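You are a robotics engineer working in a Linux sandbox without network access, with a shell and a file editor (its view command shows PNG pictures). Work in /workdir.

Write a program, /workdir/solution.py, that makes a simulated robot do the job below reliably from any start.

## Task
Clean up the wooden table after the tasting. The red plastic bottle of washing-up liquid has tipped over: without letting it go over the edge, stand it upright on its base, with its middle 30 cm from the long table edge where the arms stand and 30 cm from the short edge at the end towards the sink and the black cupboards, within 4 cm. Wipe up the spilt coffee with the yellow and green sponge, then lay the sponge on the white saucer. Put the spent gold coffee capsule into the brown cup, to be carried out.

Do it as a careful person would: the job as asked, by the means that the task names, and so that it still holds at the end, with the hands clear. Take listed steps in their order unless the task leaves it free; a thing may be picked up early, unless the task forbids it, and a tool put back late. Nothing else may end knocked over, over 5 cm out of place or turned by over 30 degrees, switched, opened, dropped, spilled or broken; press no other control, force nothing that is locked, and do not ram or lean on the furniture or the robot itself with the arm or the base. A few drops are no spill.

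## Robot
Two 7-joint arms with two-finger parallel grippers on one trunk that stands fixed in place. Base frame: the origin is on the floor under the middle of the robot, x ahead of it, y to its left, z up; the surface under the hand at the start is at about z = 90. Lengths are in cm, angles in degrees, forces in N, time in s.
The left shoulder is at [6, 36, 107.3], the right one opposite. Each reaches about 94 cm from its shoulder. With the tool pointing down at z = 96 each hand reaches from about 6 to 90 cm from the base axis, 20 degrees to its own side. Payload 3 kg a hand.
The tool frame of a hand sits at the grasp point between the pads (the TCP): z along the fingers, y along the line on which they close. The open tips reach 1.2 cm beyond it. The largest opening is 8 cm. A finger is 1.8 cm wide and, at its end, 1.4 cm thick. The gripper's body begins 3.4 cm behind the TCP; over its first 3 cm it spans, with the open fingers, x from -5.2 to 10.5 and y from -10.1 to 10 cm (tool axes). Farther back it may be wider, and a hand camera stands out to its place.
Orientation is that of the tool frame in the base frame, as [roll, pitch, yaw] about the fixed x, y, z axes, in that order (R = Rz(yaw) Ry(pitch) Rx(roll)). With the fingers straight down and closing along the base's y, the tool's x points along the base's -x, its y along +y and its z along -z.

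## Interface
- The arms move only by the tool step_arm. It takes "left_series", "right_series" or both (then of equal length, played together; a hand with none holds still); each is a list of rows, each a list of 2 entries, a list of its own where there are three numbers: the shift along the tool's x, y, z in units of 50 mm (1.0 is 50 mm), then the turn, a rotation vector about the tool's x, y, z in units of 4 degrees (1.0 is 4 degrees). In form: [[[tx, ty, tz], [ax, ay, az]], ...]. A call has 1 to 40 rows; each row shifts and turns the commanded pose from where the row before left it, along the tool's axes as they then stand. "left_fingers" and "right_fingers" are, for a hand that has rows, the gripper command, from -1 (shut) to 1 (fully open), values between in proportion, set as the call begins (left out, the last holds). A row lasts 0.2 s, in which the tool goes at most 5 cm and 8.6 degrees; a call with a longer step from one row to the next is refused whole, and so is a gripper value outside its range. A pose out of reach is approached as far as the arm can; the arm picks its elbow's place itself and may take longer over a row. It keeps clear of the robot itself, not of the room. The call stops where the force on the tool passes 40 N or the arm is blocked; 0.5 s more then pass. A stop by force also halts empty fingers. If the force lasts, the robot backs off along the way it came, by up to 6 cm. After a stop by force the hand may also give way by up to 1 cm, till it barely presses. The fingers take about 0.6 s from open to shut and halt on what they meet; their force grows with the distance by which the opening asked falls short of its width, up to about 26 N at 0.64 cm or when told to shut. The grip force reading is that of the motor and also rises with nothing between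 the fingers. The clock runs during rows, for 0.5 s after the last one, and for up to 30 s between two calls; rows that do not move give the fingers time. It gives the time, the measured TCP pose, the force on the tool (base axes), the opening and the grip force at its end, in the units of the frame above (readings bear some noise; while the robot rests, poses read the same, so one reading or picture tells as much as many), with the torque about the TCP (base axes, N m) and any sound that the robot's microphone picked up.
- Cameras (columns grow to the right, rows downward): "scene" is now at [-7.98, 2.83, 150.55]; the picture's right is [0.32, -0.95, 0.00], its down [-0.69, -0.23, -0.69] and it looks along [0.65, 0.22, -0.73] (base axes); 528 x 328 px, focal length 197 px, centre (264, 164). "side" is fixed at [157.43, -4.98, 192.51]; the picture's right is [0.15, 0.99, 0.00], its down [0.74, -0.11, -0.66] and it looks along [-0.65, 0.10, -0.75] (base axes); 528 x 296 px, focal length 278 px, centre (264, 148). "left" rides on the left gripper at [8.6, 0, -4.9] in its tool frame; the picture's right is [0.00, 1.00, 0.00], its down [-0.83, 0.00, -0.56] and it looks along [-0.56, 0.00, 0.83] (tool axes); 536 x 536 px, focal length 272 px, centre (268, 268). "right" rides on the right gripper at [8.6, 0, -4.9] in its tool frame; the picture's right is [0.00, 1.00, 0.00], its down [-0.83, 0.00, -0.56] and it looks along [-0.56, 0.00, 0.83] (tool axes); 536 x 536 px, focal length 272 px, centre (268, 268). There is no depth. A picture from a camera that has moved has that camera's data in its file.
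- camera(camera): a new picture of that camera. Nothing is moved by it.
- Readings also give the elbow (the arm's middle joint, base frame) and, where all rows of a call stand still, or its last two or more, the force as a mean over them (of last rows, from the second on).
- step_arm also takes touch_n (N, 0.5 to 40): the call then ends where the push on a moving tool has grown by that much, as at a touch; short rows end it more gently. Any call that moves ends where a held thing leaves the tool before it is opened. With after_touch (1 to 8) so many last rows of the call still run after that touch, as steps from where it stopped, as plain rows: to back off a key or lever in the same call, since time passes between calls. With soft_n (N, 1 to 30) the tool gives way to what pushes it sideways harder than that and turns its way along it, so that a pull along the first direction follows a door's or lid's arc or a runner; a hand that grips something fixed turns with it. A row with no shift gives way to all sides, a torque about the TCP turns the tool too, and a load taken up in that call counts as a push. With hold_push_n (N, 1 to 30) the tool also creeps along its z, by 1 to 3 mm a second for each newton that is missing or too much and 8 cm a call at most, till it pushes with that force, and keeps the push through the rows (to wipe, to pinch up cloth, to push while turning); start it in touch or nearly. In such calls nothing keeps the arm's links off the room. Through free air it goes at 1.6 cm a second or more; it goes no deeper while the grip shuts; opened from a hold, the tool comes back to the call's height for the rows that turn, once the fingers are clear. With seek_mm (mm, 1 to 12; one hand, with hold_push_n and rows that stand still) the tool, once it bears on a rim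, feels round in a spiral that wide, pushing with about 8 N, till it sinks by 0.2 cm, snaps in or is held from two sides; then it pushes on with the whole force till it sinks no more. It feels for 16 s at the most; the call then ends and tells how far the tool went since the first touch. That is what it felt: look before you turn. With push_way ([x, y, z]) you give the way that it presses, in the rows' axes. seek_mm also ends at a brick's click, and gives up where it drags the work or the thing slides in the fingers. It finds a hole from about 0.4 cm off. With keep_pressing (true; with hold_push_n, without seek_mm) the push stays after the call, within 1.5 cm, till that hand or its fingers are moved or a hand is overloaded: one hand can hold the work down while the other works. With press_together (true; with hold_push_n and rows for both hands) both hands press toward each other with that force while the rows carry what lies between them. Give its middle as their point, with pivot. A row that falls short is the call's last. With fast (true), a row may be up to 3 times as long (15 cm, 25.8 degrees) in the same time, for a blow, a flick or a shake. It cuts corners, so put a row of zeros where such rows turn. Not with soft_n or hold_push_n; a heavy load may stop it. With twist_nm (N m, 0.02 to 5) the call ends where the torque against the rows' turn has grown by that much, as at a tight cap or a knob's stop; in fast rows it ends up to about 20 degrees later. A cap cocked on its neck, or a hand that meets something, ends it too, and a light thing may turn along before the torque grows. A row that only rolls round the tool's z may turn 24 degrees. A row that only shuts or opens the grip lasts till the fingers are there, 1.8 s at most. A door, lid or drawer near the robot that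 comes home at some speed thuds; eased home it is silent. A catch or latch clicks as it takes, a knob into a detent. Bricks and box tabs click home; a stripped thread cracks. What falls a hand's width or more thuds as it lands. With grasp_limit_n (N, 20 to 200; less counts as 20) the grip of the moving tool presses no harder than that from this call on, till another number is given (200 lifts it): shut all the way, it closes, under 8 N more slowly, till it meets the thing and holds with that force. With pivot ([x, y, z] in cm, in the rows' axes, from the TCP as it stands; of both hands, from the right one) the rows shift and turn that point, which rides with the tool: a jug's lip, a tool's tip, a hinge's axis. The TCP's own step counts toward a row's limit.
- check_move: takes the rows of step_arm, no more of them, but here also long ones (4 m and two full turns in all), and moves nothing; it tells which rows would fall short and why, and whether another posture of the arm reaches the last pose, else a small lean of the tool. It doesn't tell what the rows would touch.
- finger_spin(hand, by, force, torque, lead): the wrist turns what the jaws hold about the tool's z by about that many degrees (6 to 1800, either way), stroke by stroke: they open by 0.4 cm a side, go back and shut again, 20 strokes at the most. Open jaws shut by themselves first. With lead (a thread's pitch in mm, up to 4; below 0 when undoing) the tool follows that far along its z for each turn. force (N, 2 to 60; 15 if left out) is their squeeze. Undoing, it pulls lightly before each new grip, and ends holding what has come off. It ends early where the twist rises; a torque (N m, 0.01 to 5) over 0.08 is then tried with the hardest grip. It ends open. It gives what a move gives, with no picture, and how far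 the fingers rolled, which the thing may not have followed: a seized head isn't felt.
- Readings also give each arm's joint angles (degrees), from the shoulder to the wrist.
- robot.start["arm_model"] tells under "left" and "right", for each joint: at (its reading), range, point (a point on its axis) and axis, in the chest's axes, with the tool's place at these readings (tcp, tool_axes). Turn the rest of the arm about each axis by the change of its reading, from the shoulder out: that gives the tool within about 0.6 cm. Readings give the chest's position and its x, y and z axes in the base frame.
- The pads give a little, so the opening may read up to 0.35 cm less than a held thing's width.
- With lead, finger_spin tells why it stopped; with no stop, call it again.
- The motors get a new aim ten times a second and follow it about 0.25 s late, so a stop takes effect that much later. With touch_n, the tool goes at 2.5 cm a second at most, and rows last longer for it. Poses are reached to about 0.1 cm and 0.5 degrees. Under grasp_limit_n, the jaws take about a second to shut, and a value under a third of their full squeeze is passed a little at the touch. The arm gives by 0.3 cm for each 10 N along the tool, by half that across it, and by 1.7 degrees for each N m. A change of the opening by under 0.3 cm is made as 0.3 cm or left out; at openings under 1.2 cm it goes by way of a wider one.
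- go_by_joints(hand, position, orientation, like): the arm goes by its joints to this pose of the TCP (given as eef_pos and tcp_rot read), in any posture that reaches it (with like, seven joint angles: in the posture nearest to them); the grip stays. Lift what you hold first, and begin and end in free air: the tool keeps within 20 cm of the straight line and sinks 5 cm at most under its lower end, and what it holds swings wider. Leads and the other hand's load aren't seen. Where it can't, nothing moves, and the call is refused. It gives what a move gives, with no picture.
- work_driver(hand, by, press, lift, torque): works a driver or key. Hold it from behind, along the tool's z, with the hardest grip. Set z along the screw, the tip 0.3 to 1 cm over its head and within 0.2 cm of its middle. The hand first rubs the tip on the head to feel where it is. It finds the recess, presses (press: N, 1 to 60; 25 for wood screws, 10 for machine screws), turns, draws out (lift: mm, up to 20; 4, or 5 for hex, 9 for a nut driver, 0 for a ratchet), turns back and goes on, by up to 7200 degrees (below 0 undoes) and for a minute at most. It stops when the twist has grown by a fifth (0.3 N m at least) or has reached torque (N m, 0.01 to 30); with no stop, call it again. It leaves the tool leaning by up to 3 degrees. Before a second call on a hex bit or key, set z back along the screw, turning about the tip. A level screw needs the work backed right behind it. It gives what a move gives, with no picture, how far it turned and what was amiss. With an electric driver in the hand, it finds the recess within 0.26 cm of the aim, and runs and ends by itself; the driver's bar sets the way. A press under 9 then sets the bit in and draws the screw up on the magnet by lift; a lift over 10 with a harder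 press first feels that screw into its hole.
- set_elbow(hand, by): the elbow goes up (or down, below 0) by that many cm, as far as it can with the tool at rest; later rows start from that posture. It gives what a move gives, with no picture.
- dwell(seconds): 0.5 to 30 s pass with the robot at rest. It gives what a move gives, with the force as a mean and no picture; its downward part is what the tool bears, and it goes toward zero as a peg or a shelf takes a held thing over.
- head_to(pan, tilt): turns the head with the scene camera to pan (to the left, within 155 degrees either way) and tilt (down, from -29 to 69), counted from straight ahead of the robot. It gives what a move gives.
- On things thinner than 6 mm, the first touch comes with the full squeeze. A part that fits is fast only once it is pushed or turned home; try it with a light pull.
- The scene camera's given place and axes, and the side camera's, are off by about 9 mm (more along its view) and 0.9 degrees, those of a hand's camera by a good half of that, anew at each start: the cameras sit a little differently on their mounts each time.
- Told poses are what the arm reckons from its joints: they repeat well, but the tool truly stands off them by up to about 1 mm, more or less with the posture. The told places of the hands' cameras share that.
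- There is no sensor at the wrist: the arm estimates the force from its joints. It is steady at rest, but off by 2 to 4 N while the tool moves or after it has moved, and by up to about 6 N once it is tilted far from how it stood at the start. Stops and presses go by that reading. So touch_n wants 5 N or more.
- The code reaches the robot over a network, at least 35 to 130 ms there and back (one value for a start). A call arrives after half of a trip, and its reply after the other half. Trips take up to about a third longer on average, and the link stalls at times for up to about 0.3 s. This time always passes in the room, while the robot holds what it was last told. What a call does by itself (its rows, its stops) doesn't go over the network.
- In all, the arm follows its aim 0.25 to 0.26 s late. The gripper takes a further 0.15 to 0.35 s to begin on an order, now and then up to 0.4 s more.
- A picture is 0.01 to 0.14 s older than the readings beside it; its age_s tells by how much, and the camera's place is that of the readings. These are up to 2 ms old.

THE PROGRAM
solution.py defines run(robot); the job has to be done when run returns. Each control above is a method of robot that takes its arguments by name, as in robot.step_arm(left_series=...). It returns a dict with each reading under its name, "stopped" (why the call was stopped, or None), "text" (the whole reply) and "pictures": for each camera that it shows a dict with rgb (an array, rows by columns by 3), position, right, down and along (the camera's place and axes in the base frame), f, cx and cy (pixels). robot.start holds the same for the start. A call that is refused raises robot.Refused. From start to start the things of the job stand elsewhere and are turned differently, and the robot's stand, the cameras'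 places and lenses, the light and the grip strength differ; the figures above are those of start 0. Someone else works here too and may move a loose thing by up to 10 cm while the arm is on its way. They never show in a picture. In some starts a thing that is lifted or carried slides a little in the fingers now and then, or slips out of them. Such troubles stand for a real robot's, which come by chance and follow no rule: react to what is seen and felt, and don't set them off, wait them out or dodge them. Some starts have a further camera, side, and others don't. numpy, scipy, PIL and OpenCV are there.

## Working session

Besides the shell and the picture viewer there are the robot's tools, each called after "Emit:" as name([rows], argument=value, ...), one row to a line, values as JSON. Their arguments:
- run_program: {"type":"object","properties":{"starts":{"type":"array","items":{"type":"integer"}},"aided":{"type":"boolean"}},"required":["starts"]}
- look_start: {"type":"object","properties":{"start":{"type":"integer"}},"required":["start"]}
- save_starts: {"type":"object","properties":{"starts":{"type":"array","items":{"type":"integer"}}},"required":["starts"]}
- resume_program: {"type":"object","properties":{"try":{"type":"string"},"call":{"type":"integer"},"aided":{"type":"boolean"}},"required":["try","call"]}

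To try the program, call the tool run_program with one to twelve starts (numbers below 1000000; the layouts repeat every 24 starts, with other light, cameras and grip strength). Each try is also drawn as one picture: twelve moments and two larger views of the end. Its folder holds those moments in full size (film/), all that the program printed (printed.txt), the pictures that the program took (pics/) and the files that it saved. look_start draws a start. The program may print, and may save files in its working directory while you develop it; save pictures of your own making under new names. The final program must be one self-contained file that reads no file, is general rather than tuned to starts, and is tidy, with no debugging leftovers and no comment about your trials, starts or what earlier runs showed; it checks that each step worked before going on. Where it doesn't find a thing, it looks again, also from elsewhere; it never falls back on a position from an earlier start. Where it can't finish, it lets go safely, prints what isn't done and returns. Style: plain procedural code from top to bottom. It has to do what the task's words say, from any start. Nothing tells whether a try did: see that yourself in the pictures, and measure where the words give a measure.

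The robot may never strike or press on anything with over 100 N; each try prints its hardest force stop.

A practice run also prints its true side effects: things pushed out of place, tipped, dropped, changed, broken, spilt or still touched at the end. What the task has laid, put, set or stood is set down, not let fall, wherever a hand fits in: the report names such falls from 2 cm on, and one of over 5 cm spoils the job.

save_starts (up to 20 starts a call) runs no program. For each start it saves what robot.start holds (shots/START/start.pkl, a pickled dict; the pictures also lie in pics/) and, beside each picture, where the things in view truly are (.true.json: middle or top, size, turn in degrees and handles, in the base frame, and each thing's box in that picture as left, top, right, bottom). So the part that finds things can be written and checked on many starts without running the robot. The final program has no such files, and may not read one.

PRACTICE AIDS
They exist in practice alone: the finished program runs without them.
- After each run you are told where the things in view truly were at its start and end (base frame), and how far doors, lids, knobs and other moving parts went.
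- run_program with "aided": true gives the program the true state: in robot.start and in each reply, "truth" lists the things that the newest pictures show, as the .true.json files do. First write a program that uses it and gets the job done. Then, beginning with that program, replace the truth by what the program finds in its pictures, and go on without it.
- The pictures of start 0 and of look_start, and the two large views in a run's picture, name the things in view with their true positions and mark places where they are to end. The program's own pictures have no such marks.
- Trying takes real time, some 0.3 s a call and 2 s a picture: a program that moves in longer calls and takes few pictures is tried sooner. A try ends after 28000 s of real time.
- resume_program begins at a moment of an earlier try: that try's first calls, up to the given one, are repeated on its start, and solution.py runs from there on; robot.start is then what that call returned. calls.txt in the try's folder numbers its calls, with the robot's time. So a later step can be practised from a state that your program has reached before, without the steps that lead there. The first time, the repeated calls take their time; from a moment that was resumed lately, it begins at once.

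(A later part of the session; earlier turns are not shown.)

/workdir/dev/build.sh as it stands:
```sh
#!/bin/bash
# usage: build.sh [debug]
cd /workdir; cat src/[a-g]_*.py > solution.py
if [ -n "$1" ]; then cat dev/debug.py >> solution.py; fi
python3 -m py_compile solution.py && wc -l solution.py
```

```bash
cd /workdir && bash dev/build.sh && wc -l solution.py src/*.py && cat src/a_head.py src/b_views.py
```

```text
1464 solution.py
  1464 solution.py
   118 src/a_head.py
   159 src/b_views.py
   240 src/c_things.py
   108 src/d_clear.py
   142 src/e_arm.py
   160 src/f_move.py
   537 src/g_jobs.py
  2928 total
"""Clean up the tasting table: stand the bottle up, wipe the coffee, lay the sponge on
the saucer and put the capsule into the cup.

Lengths are in cm, angles in degrees, forces in N. A pose is (position, rotation matrix).
"""
import itertools
import re

import cv2
import numpy as np
from scipy import ndimage, optimize
from scipy.spatial.transform import Rotation

HANDS = ("left", "right")
UP = np.array([0.0, 0.0, 1.0])

TABLE_Z = 90.0
TABLE_SIZE = np.array([100.0, 120.0])
BOTTLE_GOAL = np.array([30.0, 30.0])  # from the table's near right corner

# The bottle in its own axes: x from the base to the cap, y across its wide side.
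# Columns: x, half width, half thickness.
BOTTLE = np.array([[0.0, 3.9, 2.2], [0.5, 3.95, 2.45], [3.5, 4.0, 2.5], [7.0, 3.65, 2.3], [10.0, 3.95, 2.5],
                   [13.0, 3.95, 2.5], [14.5, 3.3, 2.3], [16.0, 2.63, 2.0], [18.5, 1.5, 1.35], [19.4, 1.18, 1.18],
                   [19.5, 1.5, 1.5], [21.1, 1.5, 1.5], [21.2, 0.9, 0.9], [22.5, 0.9, 0.9]])
BOTTLE_WAIST, BOTTLE_BALANCE, BOTTLE_SHOULDER, BOTTLE_COLLAR, BOTTLE_TIP = 7.0, 10.1, 12.8, 19.5, 21.9
SPONGE_SIZE = np.array([9.0, 6.0, 3.2])
SAUCER_RADIUS, SAUCER_HEIGHT = 7.45, 2.0
CUP_RADIUS, CUP_HEIGHT = 4.9, 5.9
CUP_SECTION = np.array([[2.4, 0.7], [3.4, 2.0], [4.0, 4.5], [4.2, 6.1], [5.2, 6.1], [5.3, 0.0]])  # radius, height
CAPSULE_RADIUS, CAPSULE_HEIGHT = 1.85, 2.6
# How high another thing can be, by the area that it covers: up to the tamper, up to the bag and the jug, the scale.
CLUTTER_HEIGHTS = ((40, 9.0), (200, 19.5), (np.inf, 2.5))

OPEN = 8.0  # the fingers' largest opening
HOVER = 2.3  # how far a load is lifted
HIGH = 128.0  # a hand at this height is clear of everything on the table

# The table top is mapped on this grid.
CELL = 0.5
GRID = np.stack(np.meshgrid(np.arange(5, 140, CELL), np.arange(-105, 110, CELL), indexing="ij"), -1)

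state = {}


class Trouble(Exception):
    """A step did not go as planned."""


# ---------------------------------------------------------------- geometry

def turn(vector):
    """Rotation matrix of a rotation vector in degrees."""
    return cv2.Rodrigues(np.radians(np.asarray(vector, float)))[0]


def turn_between(first, second):
    """Rotation vector, in the first frame's axes, that takes it to the second."""
    return Rotation.from_matrix(first.T @ second).as_rotvec(degrees=True)


def compose(pose, inner):
    """A pose given within another pose, in that pose's parent frame."""
    return pose[0] + pose[1] @ inner[0], pose[1] @ inner[1]


def inverse(pose):
    return -pose[0] @ pose[1], pose[1].T


def placed(points, pose):
    return pose[0] + points @ pose[1].T


def shifted(pose, shift):
    return pose[0] + shift, pose[1]


def pointing(heading, pitch):
    """Tool axes with the fingers along a heading, pitched below level, and the camera on their upper side."""
    return turn(heading * UP) @ turn([0, pitch + 90, 0]) @ turn(180 * UP)


def level(heading):
    return np.array([np.cos(np.radians(heading)), np.sin(np.radians(heading)), 0.0])


def heading_of(vector):
    return np.degrees(np.arctan2(vector[1], vector[0]))


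def at_height(points, z):
    """The points' x and y, with the given z."""
    points = np.asarray(points, float)
    return np.concatenate([points[..., :2], np.full(points.shape[:-1] + (1,), float(z))], -1)


def apart(first, second):
    """Horizontal distance."""
    return np.linalg.norm(np.asarray(first)[..., :2] - np.asarray(second)[..., :2], axis=-1)


def lattice(*ranges):
    return np.array(list(itertools.product(*ranges)), float)


def cells_of(points):
    """The grid's two indices for each point."""
    cells = np.rint((points[..., :2] - GRID[0, 0]) / CELL).astype(int)
    return tuple(np.clip(cells[..., axis], 0, GRID.shape[axis] - 1) for axis in (0, 1))


def disc(radius):
    """A round kernel for the grid."""
    steps = np.arange(-int(radius / CELL), int(radius / CELL) + 1) * CELL
    return (np.hypot(*np.meshgrid(steps, steps)) <= radius + 1e-6).astype(np.uint8)


# ---------------------------------------------------------------- pictures

def colour_masks(rgb):
    """Sorts the pixels by their colour relative to the wood, which cancels light and colour cast."""
    smooth = cv2.GaussianBlur(rgb.astype(np.float32), (0, 0), 0.7) + 4
    r, g, b = smooth.transpose(2, 0, 1)
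    warm = (g > 0.6 * r) & (g < 0.95 * r) & (b < 0.6 * r) & (r > 60)
    wood = np.median(smooth[warm], 0) if warm.mean() > 0.03 else np.array([185.0, 140.0, 65.0])
    light = r / wood[0]
    green, blue = g / wood[1] / light, b / wood[2] / light
    return {
        "wood": (green > 0.9) & (green < np.where(r > 250, 1.3, 1.13)) & (blue > 0.68) & (blue < 1.6) & (light > 0.42),
        "dark": light < 0.42,
        "red": green < 0.55,
        "green": (green > 1.6) & (blue > 1.8) & (blue < 1.7 * green),
        "white": (green > 1.1) & (green < 1.42) & (blue > 1.85) & (light > 0.55),
        "coffee": (green > 0.55) & (green < 0.82) & (blue < 0.58),
        "gold": (green > 0.68) & (blue < 0.62) & (light > 0.25),
    }


def large_parts(mask, least=None):
    """The connected parts of a mask with at least so many cells; without a number, the largest."""
    labels = ndimage.label(mask)[0]
    sizes = np.bincount(labels[mask], minlength=labels.max() + 1)
    return mask & (sizes >= (least or sizes.max()))[labels]


def make_view(camera, picture, free_rows=None):
    """A picture with its colour masks and its camera's pose. A held thing leaves only the upper rows free."""
    rgb = np.asarray(picture["rgb"])
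    rows, columns = np.indices(rgb.shape[:2])
    usable = np.ones(rgb.shape[:2], bool)
    if free_rows:
        usable = rows < free_rows
    elif camera in HANDS:  # leave out the hand's own open fingers and body
        aside = abs(columns - picture["cx"])
        usable = (rows < np.maximum(325, 155 + aside)) | ((rows < 475) & (aside < 65))
    axes = np.array([picture["right"], picture["down"], picture["along"]], float).T
    view = dict(colour_masks(rgb), camera=camera, rgb=rgb, usable=usable, focal=picture["f"],
                centre=np.array([picture["cx"], picture["cy"]]) - 0.5,
                told=(np.array(picture["position"], float), axes))
    apply_mount(view)
    return view


def apply_mount(view):
    """Corrects the told camera pose by how the camera was found to sit on its mount."""
    position, axes = view["told"]
    mount = state["mounts"].get(view["camera"], np.zeros(6))
    view["position"], view["axes"] = position + axes @ mount[:3], axes @ turn(mount[3:])


def project(view, points):
    local = (points - view["position"]) @ view["axes"]
    return view["centre"] + view["focal"] * local[..., :2] / np.maximum(local[..., 2:], 1e-3)


def rays_of(view, pixels):
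    rays = np.c_[(np.atleast_2d(pixels) - view["centre"]) / view["focal"], np.ones(len(np.atleast_2d(pixels)))]
    rays = rays @ view["axes"].T
    return rays / np.linalg.norm(rays, axis=1, keepdims=True)


def on_plane(view, pixels, z):
    """Where the rays through these pixels meet the level plane at z."""
    rays = rays_of(view, pixels)
    return view["position"] + rays * (z - view["position"][2]) / np.minimum(rays[:, 2:], -1e-3)


def sample(view, mask, points):
    """For each point: whether it shows in the mask, and whether the view sees it at all."""
    height, width = mask.shape
    pixels = np.rint(np.clip(project(view, points), -1, 5000)).astype(int)
    columns, rows = np.clip(pixels[..., 0], 0, width - 1), np.clip(pixels[..., 1], 0, height - 1)
    seen = (columns == pixels[..., 0]) & (rows == pixels[..., 1]) & view["usable"][rows, columns]
    return seen & mask[rows, columns], seen


def share(views, colour, points):
    """For each point: in what share of the views that see it it has this colour, and how many see it."""
    shown, seen = np.sum([sample(view, view[colour], points) for view in views], 0)
    return (shown / np.maximum(seen, 1)).astype(np.float32), seen


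def wood_grain(view, plane, blur):
    """The wood's pattern as the view shows it on the plane's points, and where it can be trusted."""
    pixels = np.clip(project(view, plane), -9, 5000).astype(np.float32)
    grey = cv2.GaussianBlur(np.log(view["rgb"][..., 1].astype(np.float32) + 4), (0, 0), 0.8)
    grey = cv2.remap(grey, pixels, None, cv2.INTER_LINEAR)
    wood = (sample(view, view["wood"], plane)[0] & on_table(plane, 1.5)).astype(np.float32)
    wood = cv2.erode(wood, np.ones((5, 5), np.uint8))
    fine, coarse = [cv2.GaussianBlur(grey * wood, (0, 0), size) / (cv2.GaussianBlur(wood, (0, 0), size) + 1e-4)
                    for size in (blur, 3 * blur)]
    steep = view["position"][2] - TABLE_Z > 0.7 * apart(plane, view["position"])
    return fine - coarse, steep & (cv2.GaussianBlur(wood, (0, 0), 2 * blur) > 0.97)


def calibrate_mounts(views):
    """Finds the hand cameras' mounts that make the wood's pattern agree between all views."""
    plane = at_height(GRID, TABLE_Z)
    prior = np.tile([0.4, 0.4, 0.4, 0.4, 0.4, 0.4], 2) ** -2.0
    for blur in (2.5, 2.5, 2.5, 1.5, 1.5, 1.5, 0.8, 0.8, 0.8):
        grains, valid = map(np.array, zip(*[wood_grain(view, plane, blur) for view in views]))
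        shared = valid.sum(0) >= 2
        slopes = np.stack(np.gradient(grains, CELL, axis=(1, 2)), -1)[:, shared]
        grains, valid = grains[:, shared], valid[:, shared]
        weights = valid / valid.sum(0)
        slope = np.einsum("vn,vnk->nk", weights, slopes)
        effects = np.zeros(grains.shape + (12,))
        for view, effect in zip(views, effects):
            sight = plane[shared] - view["position"]
            push = np.c_[slope, -np.sum(slope * sight[:, :2], 1) / sight[:, 2]]
            first = 6 * HANDS.index(view["camera"])
            effect[:, first:first + 6] = np.c_[push @ view["axes"], np.radians(np.cross(sight, push)) @ view["axes"]]
        errors = (grains - np.sum(weights * grains, 0))[valid]
        effects = (effects - np.einsum("vn,vnk->nk", weights, effects))[valid]
        spread = 1.5 * np.median(abs(errors)) + 1e-6
        weighted = effects.T / (1 + (errors / spread) ** 2) / (10 * spread) ** 2
        mounts = np.concatenate([state["mounts"][hand] for hand in HANDS])
        mounts += np.linalg.solve(weighted @ effects + np.diag(prior), weighted @ errors - prior * mounts)
        state["mounts"] = dict(zip(HANDS, mounts.reshape(2, 6)))
        for view in views:
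            apply_mount(view)


# ---------------------------------------------------------------- the table

def find_table(views):
    """The table's near right corner and its axes, from its two straight edges there; or None."""
    wood, seen = share(views, "wood", at_height(GRID, TABLE_Z))
    top = ndimage.binary_fill_holes(large_parts(ndimage.binary_opening(wood > 0.3, disc(2))))
    edges = [GRID[top & np.roll((seen > 0) & ~top, 1, axis)] - CELL / 2 for axis in (0, 1)]
    best = (0, None)
    for yaw in np.arange(-25, 25, 0.25):
        axes = turn(yaw * UP)[:2, :2]
        lines = []
        for edge, normal in zip(edges, axes.T):
            offsets = np.sort(edge @ normal)
            ends = np.searchsorted(offsets, offsets + 1.2)
            start = np.argmax(ends - np.arange(len(offsets))) if len(offsets) else 0
            lines.append(offsets[start:ends[start]] if len(offsets) else offsets)
        if min(map(len, lines)) * CELL > 15 and sum(map(len, lines)) > best[0]:
            best = (sum(map(len, lines)), (axes @ [line.mean() for line in lines], axes))
    return best[1]


def table_point(along, across):
    """The point so far from the table's near edge and from its right edge."""
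    corner, axes = state["table"]
    return at_height(corner + axes @ [along, across], TABLE_Z)


def on_table(points, margin=0.0):
    corner, axes = state["table"]
    local = (points[..., :2] - corner) @ axes
    return np.all((local > margin) & (local < TABLE_SIZE - margin), -1)
```

```bash
cd /workdir && cat src/c_things.py
```

```text
# ---------------------------------------------------------------- finding things
#
# A "miss" function takes rays in a thing's own axes and tells by how much each passes
# outside (or, below zero, inside) the thing's outline.

def flat_hits(origins, rays):
    return origins[:, :2] - rays[:, :2] * origins[:, 2:] / np.where(abs(rays[:, 2:]) < 1e-3, 1e-3, rays[:, 2:])


def saucer_miss(origins, rays):
    return np.linalg.norm(flat_hits(origins, rays), axis=1) - SAUCER_RADIUS


def cup_miss(origins, rays):
    return np.linalg.norm(flat_hits(origins, rays), axis=1) - CUP_RADIUS


def sponge_miss(origins, rays):
    beyond = abs(flat_hits(origins, rays)) - SPONGE_SIZE[:2] / 2 + 0.5
    return np.linalg.norm(np.maximum(beyond, 0), axis=1) + np.minimum(beyond.max(1), 0) - 0.5


def bottle_miss(origins, rays):
    nearest = np.sum(([10.0, 0, 0] - origins) * rays, 1)
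    for span in (12.0, 3.0, 0.75, 0.19):
        depths = nearest[:, None] + np.linspace(-span, span, 9)
        x, y, z = (origins[:, None] + depths[..., None] * rays[:, None]).transpose(2, 0, 1)
        wide, thick = np.interp(x, BOTTLE[:, 0], BOTTLE[:, 1]), np.interp(x, BOTTLE[:, 0], BOTTLE[:, 2])
        oval = (abs(y / wide) ** 2.3 + abs(z / thick) ** 2.3) ** (1 / 2.3) + 1e-9
        outside = np.maximum(np.hypot(y, z) * (1 - 1 / oval), np.maximum(-x, x - BOTTLE[-1, 0]))
        nearest = depths[np.arange(len(rays)), outside.argmin(1)]
    return outside.min(1)


# For each thing: its colour, its miss function, its middle along its x, and how far from there its outline may lie.
OUTLINES = {"bottle": ("red", bottle_miss, 10, 13), "sponge": ("green", sponge_miss, 0, 8),
            "saucer": ("white", saucer_miss, 0, 11), "cup": ("white", cup_miss, 0, 7.5)}


def outline_rays(view, colour, middle, reach):
    """Origins and directions of the rays through a colour's outline near a point, and the length each stands for."""
    mask, usable = view[colour], view["usable"]
    sight = middle - view["position"]
    pixel = max(sight @ view["axes"][:, 2], 5) / view["focal"]
    if colour == "red":  # the label, the cap and the glossy sides are not red: the bottle ends where the wood begins
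        mask = large_parts(view["wood"], 400)
        whole = ndimage.binary_dilation(view["red"], iterations=2 + int(4 / pixel), mask=~mask)
        usable = usable & ndimage.binary_dilation(whole)
    down = np.argwhere((mask[1:] != mask[:-1]) & usable[1:] & usable[:-1]) + [0.5, 0]
    across = np.argwhere((mask[:, 1:] != mask[:, :-1]) & usable[:, 1:] & usable[:, :-1]) + [0, 0.5]
    rays = rays_of(view, np.r_[down, across][:, ::-1])
    rays = rays[(np.linalg.norm(np.cross(rays, sight), axis=1) < reach) & (rays @ sight > 0)]
    stride = 1 + len(rays) // 300
    return np.c_[np.tile(view["position"], (len(rays), 1)), rays, np.full(len(rays), 0.8 * stride * pixel)][::stride]


def fit_outline(views, name, pose, slack):
    """Fits a thing's pose to the outlines in the views.

    slack tells how far the pose may plausibly be off: in the base's x, y, z and about the
    thing's own axes. Returns the length of outline that agrees, and the pose.
    """
    position, axes = pose
    colour, miss, middle, reach = OUTLINES[name]
    outline = np.concatenate([outline_rays(view, colour, position + middle * axes[:, 0], reach) for view in views])
    if len(outline) < 10:
        return 0.0, pose

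    def misses(change):
        turned = axes @ turn(change[3:])
        return miss((outline[:, :3] - position - change[:3]) @ turned, outline[:, 3:6] @ turned)

    free = np.flatnonzero(slack)
    prior = np.array(slack, float)[free] ** -2
    change = np.zeros(6)
    for scale in (1.5, 1.2, 1.0, 0.7, 0.5, 0.4, 0.3, 0.25, 0.25):
        errors = misses(change)
        slopes = np.array([misses(change + step) - errors for step in 0.05 * np.eye(6)[free]]) / 0.05
        weighted = slopes * outline[:, 6] / (1 + (errors / scale) ** 2) ** 2 / 0.2 ** 2
        change[free] -= np.linalg.solve(weighted @ slopes.T + np.diag(prior), weighted @ errors + prior * change[free])
    return outline[abs(misses(change)) < 0.35, 6].sum(), (position + change[:3], axes @ turn(change[3:]))


def fitted(views, name, pose, slack, least=9.0):
    """The fitted pose, or None where less than this length of outline agrees with it."""
    agreed, pose = fit_outline(views, name, pose, slack)
    return pose if agreed > least else None


def best_pose(views, colour, positions, rotations, inside, outside):
    """Of these poses, the one whose inside points show the colour and whose outside points don't."""
    points = np.r_[inside, outside]
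    signs = np.r_[np.full(len(inside), 1 / len(inside)), np.full(len(outside), -0.5 / len(outside))]
    scores = np.array([share(views, colour, positions[:, None] + points @ axes.T)[0] @ signs for axes in rotations])
    rotation, position = np.unravel_index(scores.argmax(), scores.shape)
    return positions[position], rotations[rotation]


def colour_map(views, colour, z):
    """The share of a colour over the table, as if everything lay at height z."""
    return share(views, colour, at_height(GRID, z))[0] * on_table(GRID, -3)


def mean_within(values, radius, hole=0.0):
    """For each cell, the mean of a map over a disc or a ring around it."""
    kernel = disc(radius).astype(np.float32)
    if hole:
        kernel -= np.pad(disc(hole), (len(kernel) - len(disc(hole))) // 2)
    return cv2.filter2D(values, -1, kernel / kernel.sum())


def peak(values, z):
    return values.max(), at_height(GRID[np.unravel_index(values.argmax(), values.shape)], z)


def find_cup(views):
    """The middle of the cup's rim, from its white inside."""
    white = colour_map(views, "white", TABLE_Z + CUP_HEIGHT)
    score, middle = peak(mean_within(white, 4.5) - mean_within(white, 7, 5.5), TABLE_Z + CUP_HEIGHT)
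    return fitted(views, "cup", (middle, np.eye(3)), [2, 2, 0, 0, 0, 0]) if score > 0.5 else None


def find_saucer(views, cup):
    """The middle and the plane of the saucer's rim."""
    white = colour_map(views, "white", TABLE_Z + SAUCER_HEIGHT)
    if cup is not None:
        white[apart(GRID, cup[0]) < CUP_RADIUS + 2] = 0
    score, middle = peak(mean_within(white, 7.5) + mean_within(white, 7, 5) - mean_within(white, 9.5, 8),
                         TABLE_Z + SAUCER_HEIGHT)
    return fitted(views, "saucer", (middle, np.eye(3)), [2, 2, 1.5, 12, 12, 0]) if score > 0.6 else None


def find_sponge(views, saucer):
    """The middle of the sponge's green top, with x along its length."""
    score, middle = peak(mean_within(colour_map(views, "green", TABLE_Z + 3.5), 4), TABLE_Z + SPONGE_SIZE[2])
    if score < 0.4:
        return None
    if saucer is not None and apart(middle, saucer[0]) < SAUCER_RADIUS + 2:
        middle += 1.5 * UP
    pose = best_pose(views, "green", middle + lattice(range(-2, 3), range(-2, 3), [0]),
                     [turn(heading * UP) for heading in range(0, 180, 15)],
                     lattice([-3.8, 0, 3.8], [-2.3, 0, 2.3], [0]), lattice([-3, 0, 3], [-4, 4], [0]))
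    return fitted(views, "sponge", pose, [2, 2, 0, 0, 0, 20])


def find_bottle(views):
    """The middle of the bottle's base, with x towards the cap, whether it lies or stands."""
    score, patch = peak(mean_within(colour_map(views, "red", TABLE_Z + 2.5), 2.5), TABLE_Z)
    if score < 0.3:
        return None
    middle = np.array([10.0, 0, 0])
    inside = np.r_[lattice([1, 2.5, 11.5, 13], [-3, 0, 3], [0]), lattice([15.5], [-1.8, 1.8], [0]), [[18, 0, 0]]]
    outside = np.r_[lattice([17], [-3.5, 3.5], [0]), lattice([2, 12], [-5, 5], [0]), [[-2, 0, 0], [21, 0, 0]]]
    around = patch + lattice(range(-10, 11), range(-10, 11), [0])
    lying = [(2.5, [turn(heading * UP) for heading in range(0, 360, 10)], [2, 2, 0.1, 0, 3, 15])]
    standing = [(middle[0], [upright(heading)], [2, 2, 0, 30, 0, 0]) for heading in (0, 45, 90, 135)]
    fits = []
    for height, rotations, slack in lying + standing:
        position, axes = best_pose(views, "red", around + height * UP, rotations, inside - middle, outside - middle)
        agreed, pose = fit_outline(views, "bottle", (position - axes @ middle, axes), slack)
        fits.append((agreed * share(views, "red", placed(inside, pose))[0].mean() ** 2, pose))
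    score, pose = max(fits, key=lambda fit: fit[0])
    return pose if score > 8 else None


def find_bottle_in_hand(view, tool, grip):
    """How the bottle sits in the fingers, from its two sides and its cap's lower edge; or None."""
    red = large_parts(ndimage.binary_opening(view["red"], iterations=3) & view["usable"])
    background = large_parts(view["wood"] | view["white"], 4000)
    rows = np.flatnonzero(red.sum(1) > 40)
    edges = []
    for row in rows[12::6]:  # the glossy sides mirror the room: the bottle ends where the background begins
        for side, end in zip((-1, 1), np.flatnonzero(red[row])[[0, -1]]):
            gaps = side * (np.flatnonzero(background[row]) - end)
            gap = np.min(gaps, initial=999, where=gaps > 0)
            edges += [[end + side * gap, row]] if gap < 0.2 * red[row].sum() else []
    if len(edges) < 10:
        return None
    sides = rays_of(view, edges)

    def changed(change):  # it may have slid, and swung about the pads
        return compose((np.zeros(3), turn([0, change[3], change[4]])), shifted(grip, change[:3]))

    def errors(change):
        base, axes = compose(tool, changed(change))
        camera = (view["position"] - base) @ axes
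        collar = placed(np.r_[BOTTLE_COLLAR, 1.4 * camera[1:] / np.hypot(*camera[1:])], (base, axes))
        collar_error = (max(project(view, collar)[1], 0) - rows[0]) / 10
        return np.r_[bottle_miss(camera[None], sides @ axes) / 0.1, np.tile(np.r_[collar_error, change / [6, 0.6, 0.8, 40, 4]], 6)]

    bounds = [-np.inf, -np.inf, -0.7, -np.inf, -np.inf], [0.6] + [np.inf] * 4
    fits = [optimize.least_squares(errors, [0, 0, 0, swing, 0], bounds=bounds, loss="cauchy", x_scale=[1, 1, 1, 6, 6])
            for swing in (0, 12)]
    fit = min(fits, key=lambda fit: fit.cost)
    return changed(fit.x * [1, 0, 1, 1, 0]) if np.median(abs(fit.fun)) < 2 else None


def upright(heading):
    """The axes of the standing bottle."""
    return turn(heading * UP) @ turn([0, -90, 0])


def is_upright(bottle):
    return bottle[1][2, 0] > 0.95


def find_spill(views):
    """The cells under the largest puddle of coffee, or None."""
    puddle = large_parts(ndimage.binary_closing(colour_map(views, "coffee", TABLE_Z) > 0.55, disc(1)))
    return ndimage.binary_fill_holes(puddle) if puddle.sum() * CELL ** 2 > 10 else None


def find_capsule(views, where):
    """The middle of the capsule's foot: a small golden brown patch with wood around it, in the given cells."""
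    gold, wood = colour_map(views, "gold", TABLE_Z + 1), colour_map(views, "wood", TABLE_Z + 1)
    likeness = (mean_within(gold, 1.5) - 2 * mean_within(gold, 3.5, 2.2)) * mean_within(wood, 3.5, 2.2) * where
    score, middle = peak(likeness, TABLE_Z)
    if score < 0.25:
        return None
    middles = []
    for view in views:
        pixels = np.argwhere(view["gold"] & view["usable"] & ~ndimage.binary_dilation(view["red"], iterations=4))
        patch = on_plane(view, pixels[:, ::-1], TABLE_Z + 1)[:, :2].astype(np.float32)
        patch = patch[apart(patch, middle) < 2.6]
        if len(patch) > 10:
            hull = cv2.moments(cv2.convexHull(patch))
            middles += [[hull["m10"] / hull["m00"], hull["m01"] / hull["m00"]]] if hull["m00"] > 2 else []
    return at_height(np.median(middles or [middle], 0), TABLE_Z), np.eye(3)


def gold_in_cup(views, cup):
    """Whether the capsule shows against the cup's white inside."""
    areas = []
    for view in views:
        rim = at_height(GRID[apart(GRID, cup[0]) < CUP_RADIUS - 1], cup[0][2])
        shown, seen = sample(view, view["gold"] | view["wood"], rim)
        areas.append(shown.sum() * CELL ** 2 * seen.all())
    return max(areas) > 2.5
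```

```bash
cd /workdir && cat src/d_clear.py src/e_arm.py src/f_move.py
```

```text
# ---------------------------------------------------------------- keeping clear

def box_points(x, y, z, step=1.2):
    """Points on the faces of a box, given by its three ranges."""
    points = lattice(*[np.linspace(low, high, int(np.ceil((high - low) / step)) + 1) for low, high in (x, y, z)])
    return points[np.any((points == points.min(0)) | (points == points.max(0)), 1)]


def oval_points(profile):
    """Points on a body with oval sections. The profile's rows are x, half width and half thickness."""
    rows = np.concatenate([np.linspace(first, second, int(np.linalg.norm(second - first) / 0.3) + 2)
                           for first, second in zip(profile, profile[1:])])
    angles = np.linspace(0, 2 * np.pi, 160)
    return (rows[:, None] * np.c_[np.ones(160), np.cos(angles), np.sin(angles)]).reshape(-1, 3)


def round_points(profile):
    """Points on a body that is round about z. The profile's rows are z and radius."""
    return oval_points(np.array(profile, float)[:, [0, 1, 1]])[:, ::-1]


SHAPES = {
    "bottle": oval_points(BOTTLE),
    "sponge": box_points((-4.5, 4.5), (-3, 3), (-SPONGE_SIZE[2], 0), 0.33),
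    "saucer": round_points([[0.2, SAUCER_RADIUS], [SAUCER_HEIGHT, 3], [SAUCER_HEIGHT, 0]]),
    "cup": round_points([[0, CUP_RADIUS + 0.3], [0, 0]]),
    "capsule": round_points([[0, CAPSULE_RADIUS], [0.3, 1.55], [CAPSULE_HEIGHT, 1.15], [CAPSULE_HEIGHT, 0]]),
}
HAND_BODY = np.concatenate([
    box_points((-2, 2), (-10.1, 10.1), (-4.6, -3.4)), box_points((-3.2, 3.2), (-10.2, 10.2), (-10, -7), 1.6),
    box_points((-5.4, -3.2), (-3, 3), (-7.5, -3.6)), box_points((7.3, 10.7), (-2.1, 2.1), (-7.6, -4.3)),
    box_points((-4.5, 4.5), (-4.5, 4.5), (-18, -11), 3)])


def hand_points(opening):
    """Points on the hand and on what it holds, in the tool's axes."""
    finger = np.r_[box_points((-0.9, 0.9), (0, 1.4), (-1, 1.2)), box_points((-1, 1), (0, 2.4), (-3, -2))]
    finger[:, 1] += opening / 2
    parts = [HAND_BODY, finger, finger * [1, -1, 1]]
    if state["load"]:
        shape = SHAPES[state["load"]["name"]]
        parts.append(placed(shape[::1 + len(shape) // 500], state["load"]["grip"]))
    return np.concatenate(parts)


def bare_wood(view):
    """The pixels that show the table top. Wood-coloured print within a dark thing is left out."""
    pixels = np.indices(view["wood"].shape)[::-1].reshape(2, -1).T
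    top = on_table(on_plane(view, pixels, TABLE_Z), 1.0).reshape(view["wood"].shape)
    covered = (view["dark"] & view["usable"] & top).astype(np.uint8)
    for outline in cv2.findContours(covered, cv2.RETR_EXTERNAL, cv2.CHAIN_APPROX_SIMPLE)[0]:
        cv2.fillConvexPoly(covered, cv2.convexHull(outline), 1)
    return ndimage.binary_opening(view["wood"], iterations=2) & (covered == 0)


def thing_heights(names):
    """A map of how high the named things reach."""
    heights = np.full(GRID.shape[:2], TABLE_Z, np.float32)
    for name in names:
        if state["things"][name] is not None:
            points = placed(SHAPES[name], state["things"][name])
            np.maximum.at(heights, cells_of(points), np.maximum(points[:, 2], TABLE_Z + 1))
    return heights


def map_clutter(views, margin):
    """A map of how high the other things on the table may reach, going by the wood that they hide.

    The tall ones are widened by the margin, as they may overhang their foot.
    """
    for view in views:
        view["bare"] = bare_wood(view)
    known = ndimage.binary_dilation((thing_heights(SHAPES) > TABLE_Z) | state["spill"], disc(1.5))
    bare, seen = share(views, "bare", at_height(GRID, TABLE_Z + 0.5))
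    solid = ndimage.binary_opening((bare == 0) & (seen > 0) & on_table(GRID, 2) & ~known, np.ones((2, 2)))
    labels, count = ndimage.label(solid)
    heights = np.full(GRID.shape[:2], TABLE_Z, np.float32)
    for label in range(1, count + 1):
        footprint = labels == label
        columns, top = GRID[footprint], 1.5
        highest = next(height for area, height in CLUTTER_HEIGHTS if len(columns) * CELL ** 2 < area)
        while len(columns) and top < highest:
            columns = columns[share(views, "bare", at_height(columns, TABLE_Z + top - 0.5))[0] == 0]
            top += 0.5
        footprint = ndimage.binary_dilation(footprint, disc(margin if top > 10 else 0.5))
        heights[footprint] = np.maximum(heights[footprint], TABLE_Z + top)
    return heights


def clearance_field(*ignored):
    """For each height and cell, roughly how far it is to the nearest thing; below zero inside one."""
    if state["load"]:
        ignored += (state["load"]["name"],)
    heights = np.maximum(state["clutter"], thing_heights(set(SHAPES) - set(ignored)))
    layers = [np.full(heights.shape, 9, np.float32)]
    for z in np.arange(TABLE_Z, HIGH, CELL):
        solid = (heights > z).astype(np.uint8)
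        outside, inside = [np.minimum(cv2.distanceTransform(mask, cv2.DIST_L2, 5), 30) for mask in (1 - solid, solid)]
        layers.append(np.minimum(CELL * (outside - inside - 0.5 + solid), np.maximum(layers[-1], 0) + 1.5 * CELL))
    return np.array(layers[1:])


def clearance(field, points):
    """The least clearance in each set of points."""
    layers = np.clip((points[..., 2] - TABLE_Z) / CELL, 0, len(field) - 1).astype(int)
    return field[(layers,) + cells_of(points)].min(-1)


# ---------------------------------------------------------------- the arms' geometry

def arm_frames(hand, angles):
    """The tool's pose at these joint angles, and a point on each joint's axis with that axis."""
    model = state["arms"][hand]
    shift, axes = state["chest"]
    points, directions = [], []
    for at, point, axis, angle in zip(model["at"], model["point"], model["axis"], angles):
        points.append(shift + axes @ point)
        directions.append(axes @ axis)
        axes = axes @ turn(axis * (angle - at))
        shift = points[-1] - axes @ point
    return (shift + axes @ model["tcp"], axes @ model["tool_axes"].T), np.array(points), np.array(directions)


def shoulder(hand):
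    return placed(state["arms"][hand]["point"][1], state["chest"])


def bearing(hand, position):
    """The heading from the shoulder to a point."""
    return heading_of(position - shoulder(hand))


def spare_reach(hand, pose):
    """How much farther the arm could stretch, going by where its wrist has to be."""
    x, y, z = (shoulder(hand) - pose[0]) @ pose[1]
    return 71.9 - np.hypot(z + 20.7, np.hypot(x, y) - 8.8)


def usual_posture(hand, pose):
    """Joint angles that are roughly right for a pose, with the elbow up."""
    position, axes = pose
    side = 1 if hand == "right" else -1
    if axes[2, 2] > -0.45:  # level fingers need the forearm rolled over
        return np.array([side * bearing(hand, position) - 20, 13, 0, 137, 94, 79, 31])
    roll = side * (bearing(hand, position) - heading_of(axes[:, 0] + axes[:, 2])) - 180
    return np.array([side * bearing(hand, position), 10, 0, 100, 0, 90, (roll + 225) % 360 - 225])


def solve_arm(hand, pose, angles):
    """Joint angles near the given ones that bring the tool to the pose, or None."""
    low, high = (state["arms"][hand]["range"] + [3, -3]).T
    low[3] = 30
    for _ in range(50):
        angles = np.clip(angles, low, high)
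        (position, axes), points, directions = arm_frames(hand, angles)
        error = np.r_[pose[0] - position, 30 * axes @ np.radians(turn_between(axes, pose[1]))]
        if np.linalg.norm(error) < 0.08:
            return angles
        slopes = np.r_[np.cross(directions, position - points).T, 30 * directions.T]
        for _ in range(2):  # a joint at its limit leaves the work to the others
            change = np.degrees(slopes.T @ np.linalg.solve(slopes @ slopes.T + np.eye(6), error))
            slopes = slopes * ~((angles <= low) & (change < 0) | (angles >= high) & (change > 0))
        angles = angles + change * min(1, 20 / (abs(change).max() + 1e-9))
    return None


def arm_points(hand, angles):
    """Points on the underside of the forearm and the wrist."""
    points = arm_frames(hand, angles)[1]
    middles = np.r_[np.linspace(points[3], points[4], 10), [points[6]]]
    ball = lattice([-1, 0, 1], [-1, 0, 1], [-1, -0.01])
    return (middles[:, None] + 7 * ball / np.linalg.norm(ball, axis=1, keepdims=True)).reshape(-1, 3)


# ---------------------------------------------------------------- planning
#
# An option is (cost, hand, leg). A leg is the list of poses that the tool takes close to a thing.

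def rank(options, shape, field):
    """The options in which the hand keeps clear, the best first."""
    ranked = []
    for cost, hand, leg in options:
        spare = min(spare_reach(hand, pose) for pose in leg)
        if spare < 0.3:
            continue
        poses = [leg[0]] + [(position, last[1]) for first, last in zip(leg, leg[1:])
                            for position in np.linspace(first[0], last[0], 5)[1:]]
        room = min(clearance(field, placed(shape, pose)) for pose in poses)
        if room > -1.0:
            ranked.append((cost + 5 * np.exp(-room) + 0.5 * np.exp(-spare), hand, leg))
    return sorted(ranked, key=lambda option: option[0])


def postures_along(hand, poses, angles, field):
    """The joint angles for each of the poses in turn, or None where the arm falls short or meets something."""
    postures = []
    for pose in poses:
        angles = solve_arm(hand, pose, angles)
        if angles is None or clearance(field, arm_points(hand, angles)) < 1:
            return None
        postures.append(angles)
    return postures


def feasible(options, shape, field):
    """Yields the options that the arm can do, the best first, each with the posture at its start."""
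    for _, hand, leg in rank(options, shape, field)[:150]:
        postures = postures_along(hand, leg, usual_posture(hand, leg[0]), field)
        if postures is not None:
            yield hand, leg, postures[0]


def route(hand, start, goal, shape, field):
    """Poses from one posture to another, no higher than it takes to keep clear; or None."""
    parts = np.linspace(0, 1, 21)[:, None]
    postures = start + parts * (goal - start)
    poses = [arm_frames(hand, angles)[0] for angles in postures]
    bodies = np.array([np.r_[shape @ axes.T, arm_points(hand, angles) - position]
                       for angles, (position, axes) in zip(postures, poses)])
    line = poses[0][0] + parts * (poses[-1][0] - poses[0][0])
    length = np.linalg.norm(line[-1] - line[0])
    lifts = np.r_[0:5:0.5, 5:32]
    paths = []
    for bend in (0, -0.2, -0.4, 0.2):  # towards the shoulder or away from it
        path = line + bend * length * np.sin(np.pi * parts) * level(bearing(hand, line.mean(0)))
        points = (path[:, None] + bodies)[:, None] + lifts[:, None, None] * UP
        room = np.minimum(clearance(field, points), points[..., 2].min(-1) - TABLE_Z + 1)
        wanted = np.minimum(room[0, 0] + 0.12 * length * parts, room[-1, 0] + 0.12 * length * (1 - parts))
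        lift = ndimage.maximum_filter1d(lifts[np.argmax(room >= np.minimum(wanted - 0.3, 2.5), 1)], 3)
        heights = path[:, 2] + lift
        path[:, 2] = np.minimum(np.maximum.accumulate(heights), np.maximum.accumulate(heights[::-1])[::-1])
        paths.append((path[:, 2].mean() + 2 * abs(bend), path))
    for _, path in sorted(paths, key=lambda scored: scored[0]):
        lifted = [(position, axes) for position, (_, axes) in zip(path, poses)]
        if postures_along(hand, lifted, start, field) is not None:
            return lifted
    return None


def posture_above(hand, angles):
    """A posture high above this one, drawn in towards the shoulder as far as it has to be; or None."""
    position, axes = arm_frames(hand, angles)[0]
    for back in range(0, 40, 4):
        pose = at_height(position, HIGH) - back * level(bearing(hand, position)), axes
        above = solve_arm(hand, pose, angles) if spare_reach(hand, pose) > 3 else None
        if above is not None:
            return above
    return None


# ---------------------------------------------------------------- moving

def command(name, **arguments):
    reply = getattr(state["robot"], name)(**arguments)
    state["readings"].update(reply)
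    return reply


def reading(hand, name):
    return np.array(state["readings"][f"{hand}_{name}"], float)


def pose_of(hand):
    return reading(hand, "eef_pos"), Rotation.from_euler("xyz", reading(hand, "tcp_rot"), degrees=True).as_matrix()


def look(hand):
    free_rows = {"sponge": 235, "capsule": 320, "bottle": 345}[state["load"]["name"]] if state["load"] else None
    return make_view(hand, command("camera", camera=hand)["pictures"][hand], free_rows)


def rows_through(hand, poses, longest, widest):
    """Rows that take the tool through the poses in straight lines, each row within a length and a turn.

    Also returns, for each row, the number of the pose that it heads for.
    """
    position, axes = pose_of(hand)
    rows, aims = [], []
    for aim, (goal, goal_axes) in enumerate(poses):
        shift, spin = goal - position, turn_between(axes, goal_axes)
        count = 1 + int(max(np.linalg.norm(shift) / longest, np.linalg.norm(spin) / widest))
        for _ in range(count):
            rows.append([(shift @ axes / count / 5).tolist(), (spin / count / 4).tolist()])
            aims.append(aim)
            axes = axes @ turn(spin / count)
        position = goal
    return rows, aims


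def in_reach(hand, poses):
    """Whether the robot itself sees its way through the poses."""
    rows = rows_through(hand, poses, 100, 180)[0][:40]
    return "fall short" not in command("check_move", **{f"{hand}_series": rows})["text"]


def follow(hand, poses, step=2.5, resumes=4, **options):
    """Takes the tool through the poses. Returns why it was stopped on the way, or None."""
    rows, aims = rows_through(hand, poses, step, 6)
    for first in range(0, len(rows), 40):
        stopped = command("step_arm", **{f"{hand}_series": rows[first:first + 40]}, **options)["stopped"]
        slip = re.search(r"row (\d+).*left the tool", stopped or "")
        if slip and is_gripping(hand) and resumes:  # the load only shifted in the fingers
            return follow(hand, poses[aims[first + int(slip[1]) - 1]:], step, resumes - 1, **options)
        if stopped:
            return stopped
    return None


def move(hand, poses, step=2.5, **options):
    """Takes the tool through the poses and makes sure that it arrives, with its load if it has one."""
    stopped = follow(hand, poses, step, **options)
    check_load(hand)
    if np.linalg.norm(pose_of(hand)[0] - poses[-1][0]) > 1.0:
        raise Trouble(f"the {hand} hand did not arrive ({stopped or 'it fell short'})")


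def set_fingers(hand, opening, squeeze=200):
    state["opening"] = min(float(opening), OPEN)
    command("step_arm", **{f"{hand}_series": [[[0, 0, 0], [0, 0, 0]]] * 5, f"{hand}_fingers": state["opening"] / 4 - 1},
            grasp_limit_n=squeeze)


def is_gripping(hand):
    """Whether there is something between the fingers. A grip that reads slack is given a moment to settle."""
    if reading(hand, "finger_force") < 2.5:
        command("dwell", seconds=1)
    width = reading(hand, "grip_width")
    return width > 1.2 and (reading(hand, "finger_force") > 2.5 or width > state["opening"] + 1)


def check_load(hand):
    if state["load"] and not is_gripping(hand):
        name, state["load"] = state["load"]["name"], None
        set_fingers(hand, reading(hand, "grip_width") + 1.5)
        raise Trouble(f"the {name} is not in the hand")


def travel(hand, angles):
    """Swings an empty arm to a posture high above the table. Returns whether it got there."""
    if state["working"] not in (None, hand):
        park()
    position, axes = arm_frames(hand, angles)[0]
    try:
        command("go_by_joints", hand=hand, position=position.tolist(), like=angles.tolist(),
                orientation=Rotation.from_matrix(axes).as_euler("xyz", degrees=True).tolist())
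    except state["robot"].Refused:
        return False
    state["working"] = hand
    return np.linalg.norm(pose_of(hand)[0] - position) < 2


def travel_to(hand, position, pitch):
    pose = position, pointing(bearing(hand, position), pitch)
    angles = solve_arm(hand, pose, usual_posture(hand, pose))
    return angles is not None and travel(hand, angles)


def park():
    """Takes the working hand up and out of the other's way, with its fingers open."""
    hand = state["working"]
    if hand is None:
        return
    if pose_of(hand)[0][2] < HIGH - 3:
        angles = reading(hand, "joint angles")
        above = posture_above(hand, angles)
        shape = hand_points(reading(hand, "grip_width"))
        path = above is not None and route(hand, angles, above, shape, clearance_field())
        follow(hand, path or [(at_height(pose_of(hand)[0], HIGH), pose_of(hand)[1])], 3.5)
    if reading(hand, "grip_width") < OPEN - 0.2:
        set_fingers(hand, OPEN)
    travel_to(hand, at_height(shoulder(hand) + [22, 26 if hand == "left" else -26, 0], HIGH), 80)
    state["working"] = None


def make_way(hand, position):
    """For work close to the other arm's shoulder, that arm faces the spot, as it is slimmest so, and holds its hand up."""
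    other = HANDS[hand == "left"]
    if apart(position, shoulder(other)) < 25 and pose_of(other)[0][2] < HIGH + 20:
        travel_to(other, at_height(shoulder(other) + 24 * level(bearing(other, position)), HIGH + 36), 45)
        state["working"] = None


def approach(options, opening, name):
    """Brings an empty hand to the start of the best option for a thing. Returns the hand and the leg, or None."""
    shape, field = hand_points(opening), clearance_field(name)
    for hand, leg, angles in itertools.islice(feasible(options, shape, field), 12):
        above = posture_above(hand, angles)
        path = above is not None and route(hand, above, angles, hand_points(OPEN), field)
        if not path:
            continue
        make_way(hand, leg[1][0])
        if travel(hand, above) and in_reach(hand, path + leg):
            move(hand, path + leg[:1], 3.5)
            return hand, leg
    return None


def carry(options, *ignored):
    """Carries the load to the start of the best option and returns its leg."""
    hand = state["working"]
    shape = hand_points(reading(hand, "grip_width") + 1)
    field, whole_field = clearance_field(*ignored), clearance_field()
    for _, leg, angles in itertools.islice(feasible(options, shape, field), 30):
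        path = route(hand, reading(hand, "joint angles"), angles, shape, whole_field)
        if path and in_reach(hand, path + leg):
            move(hand, path + leg[:1])
            return leg
    raise Trouble(f"there is no clear way for the {state['load']['name']}")
```

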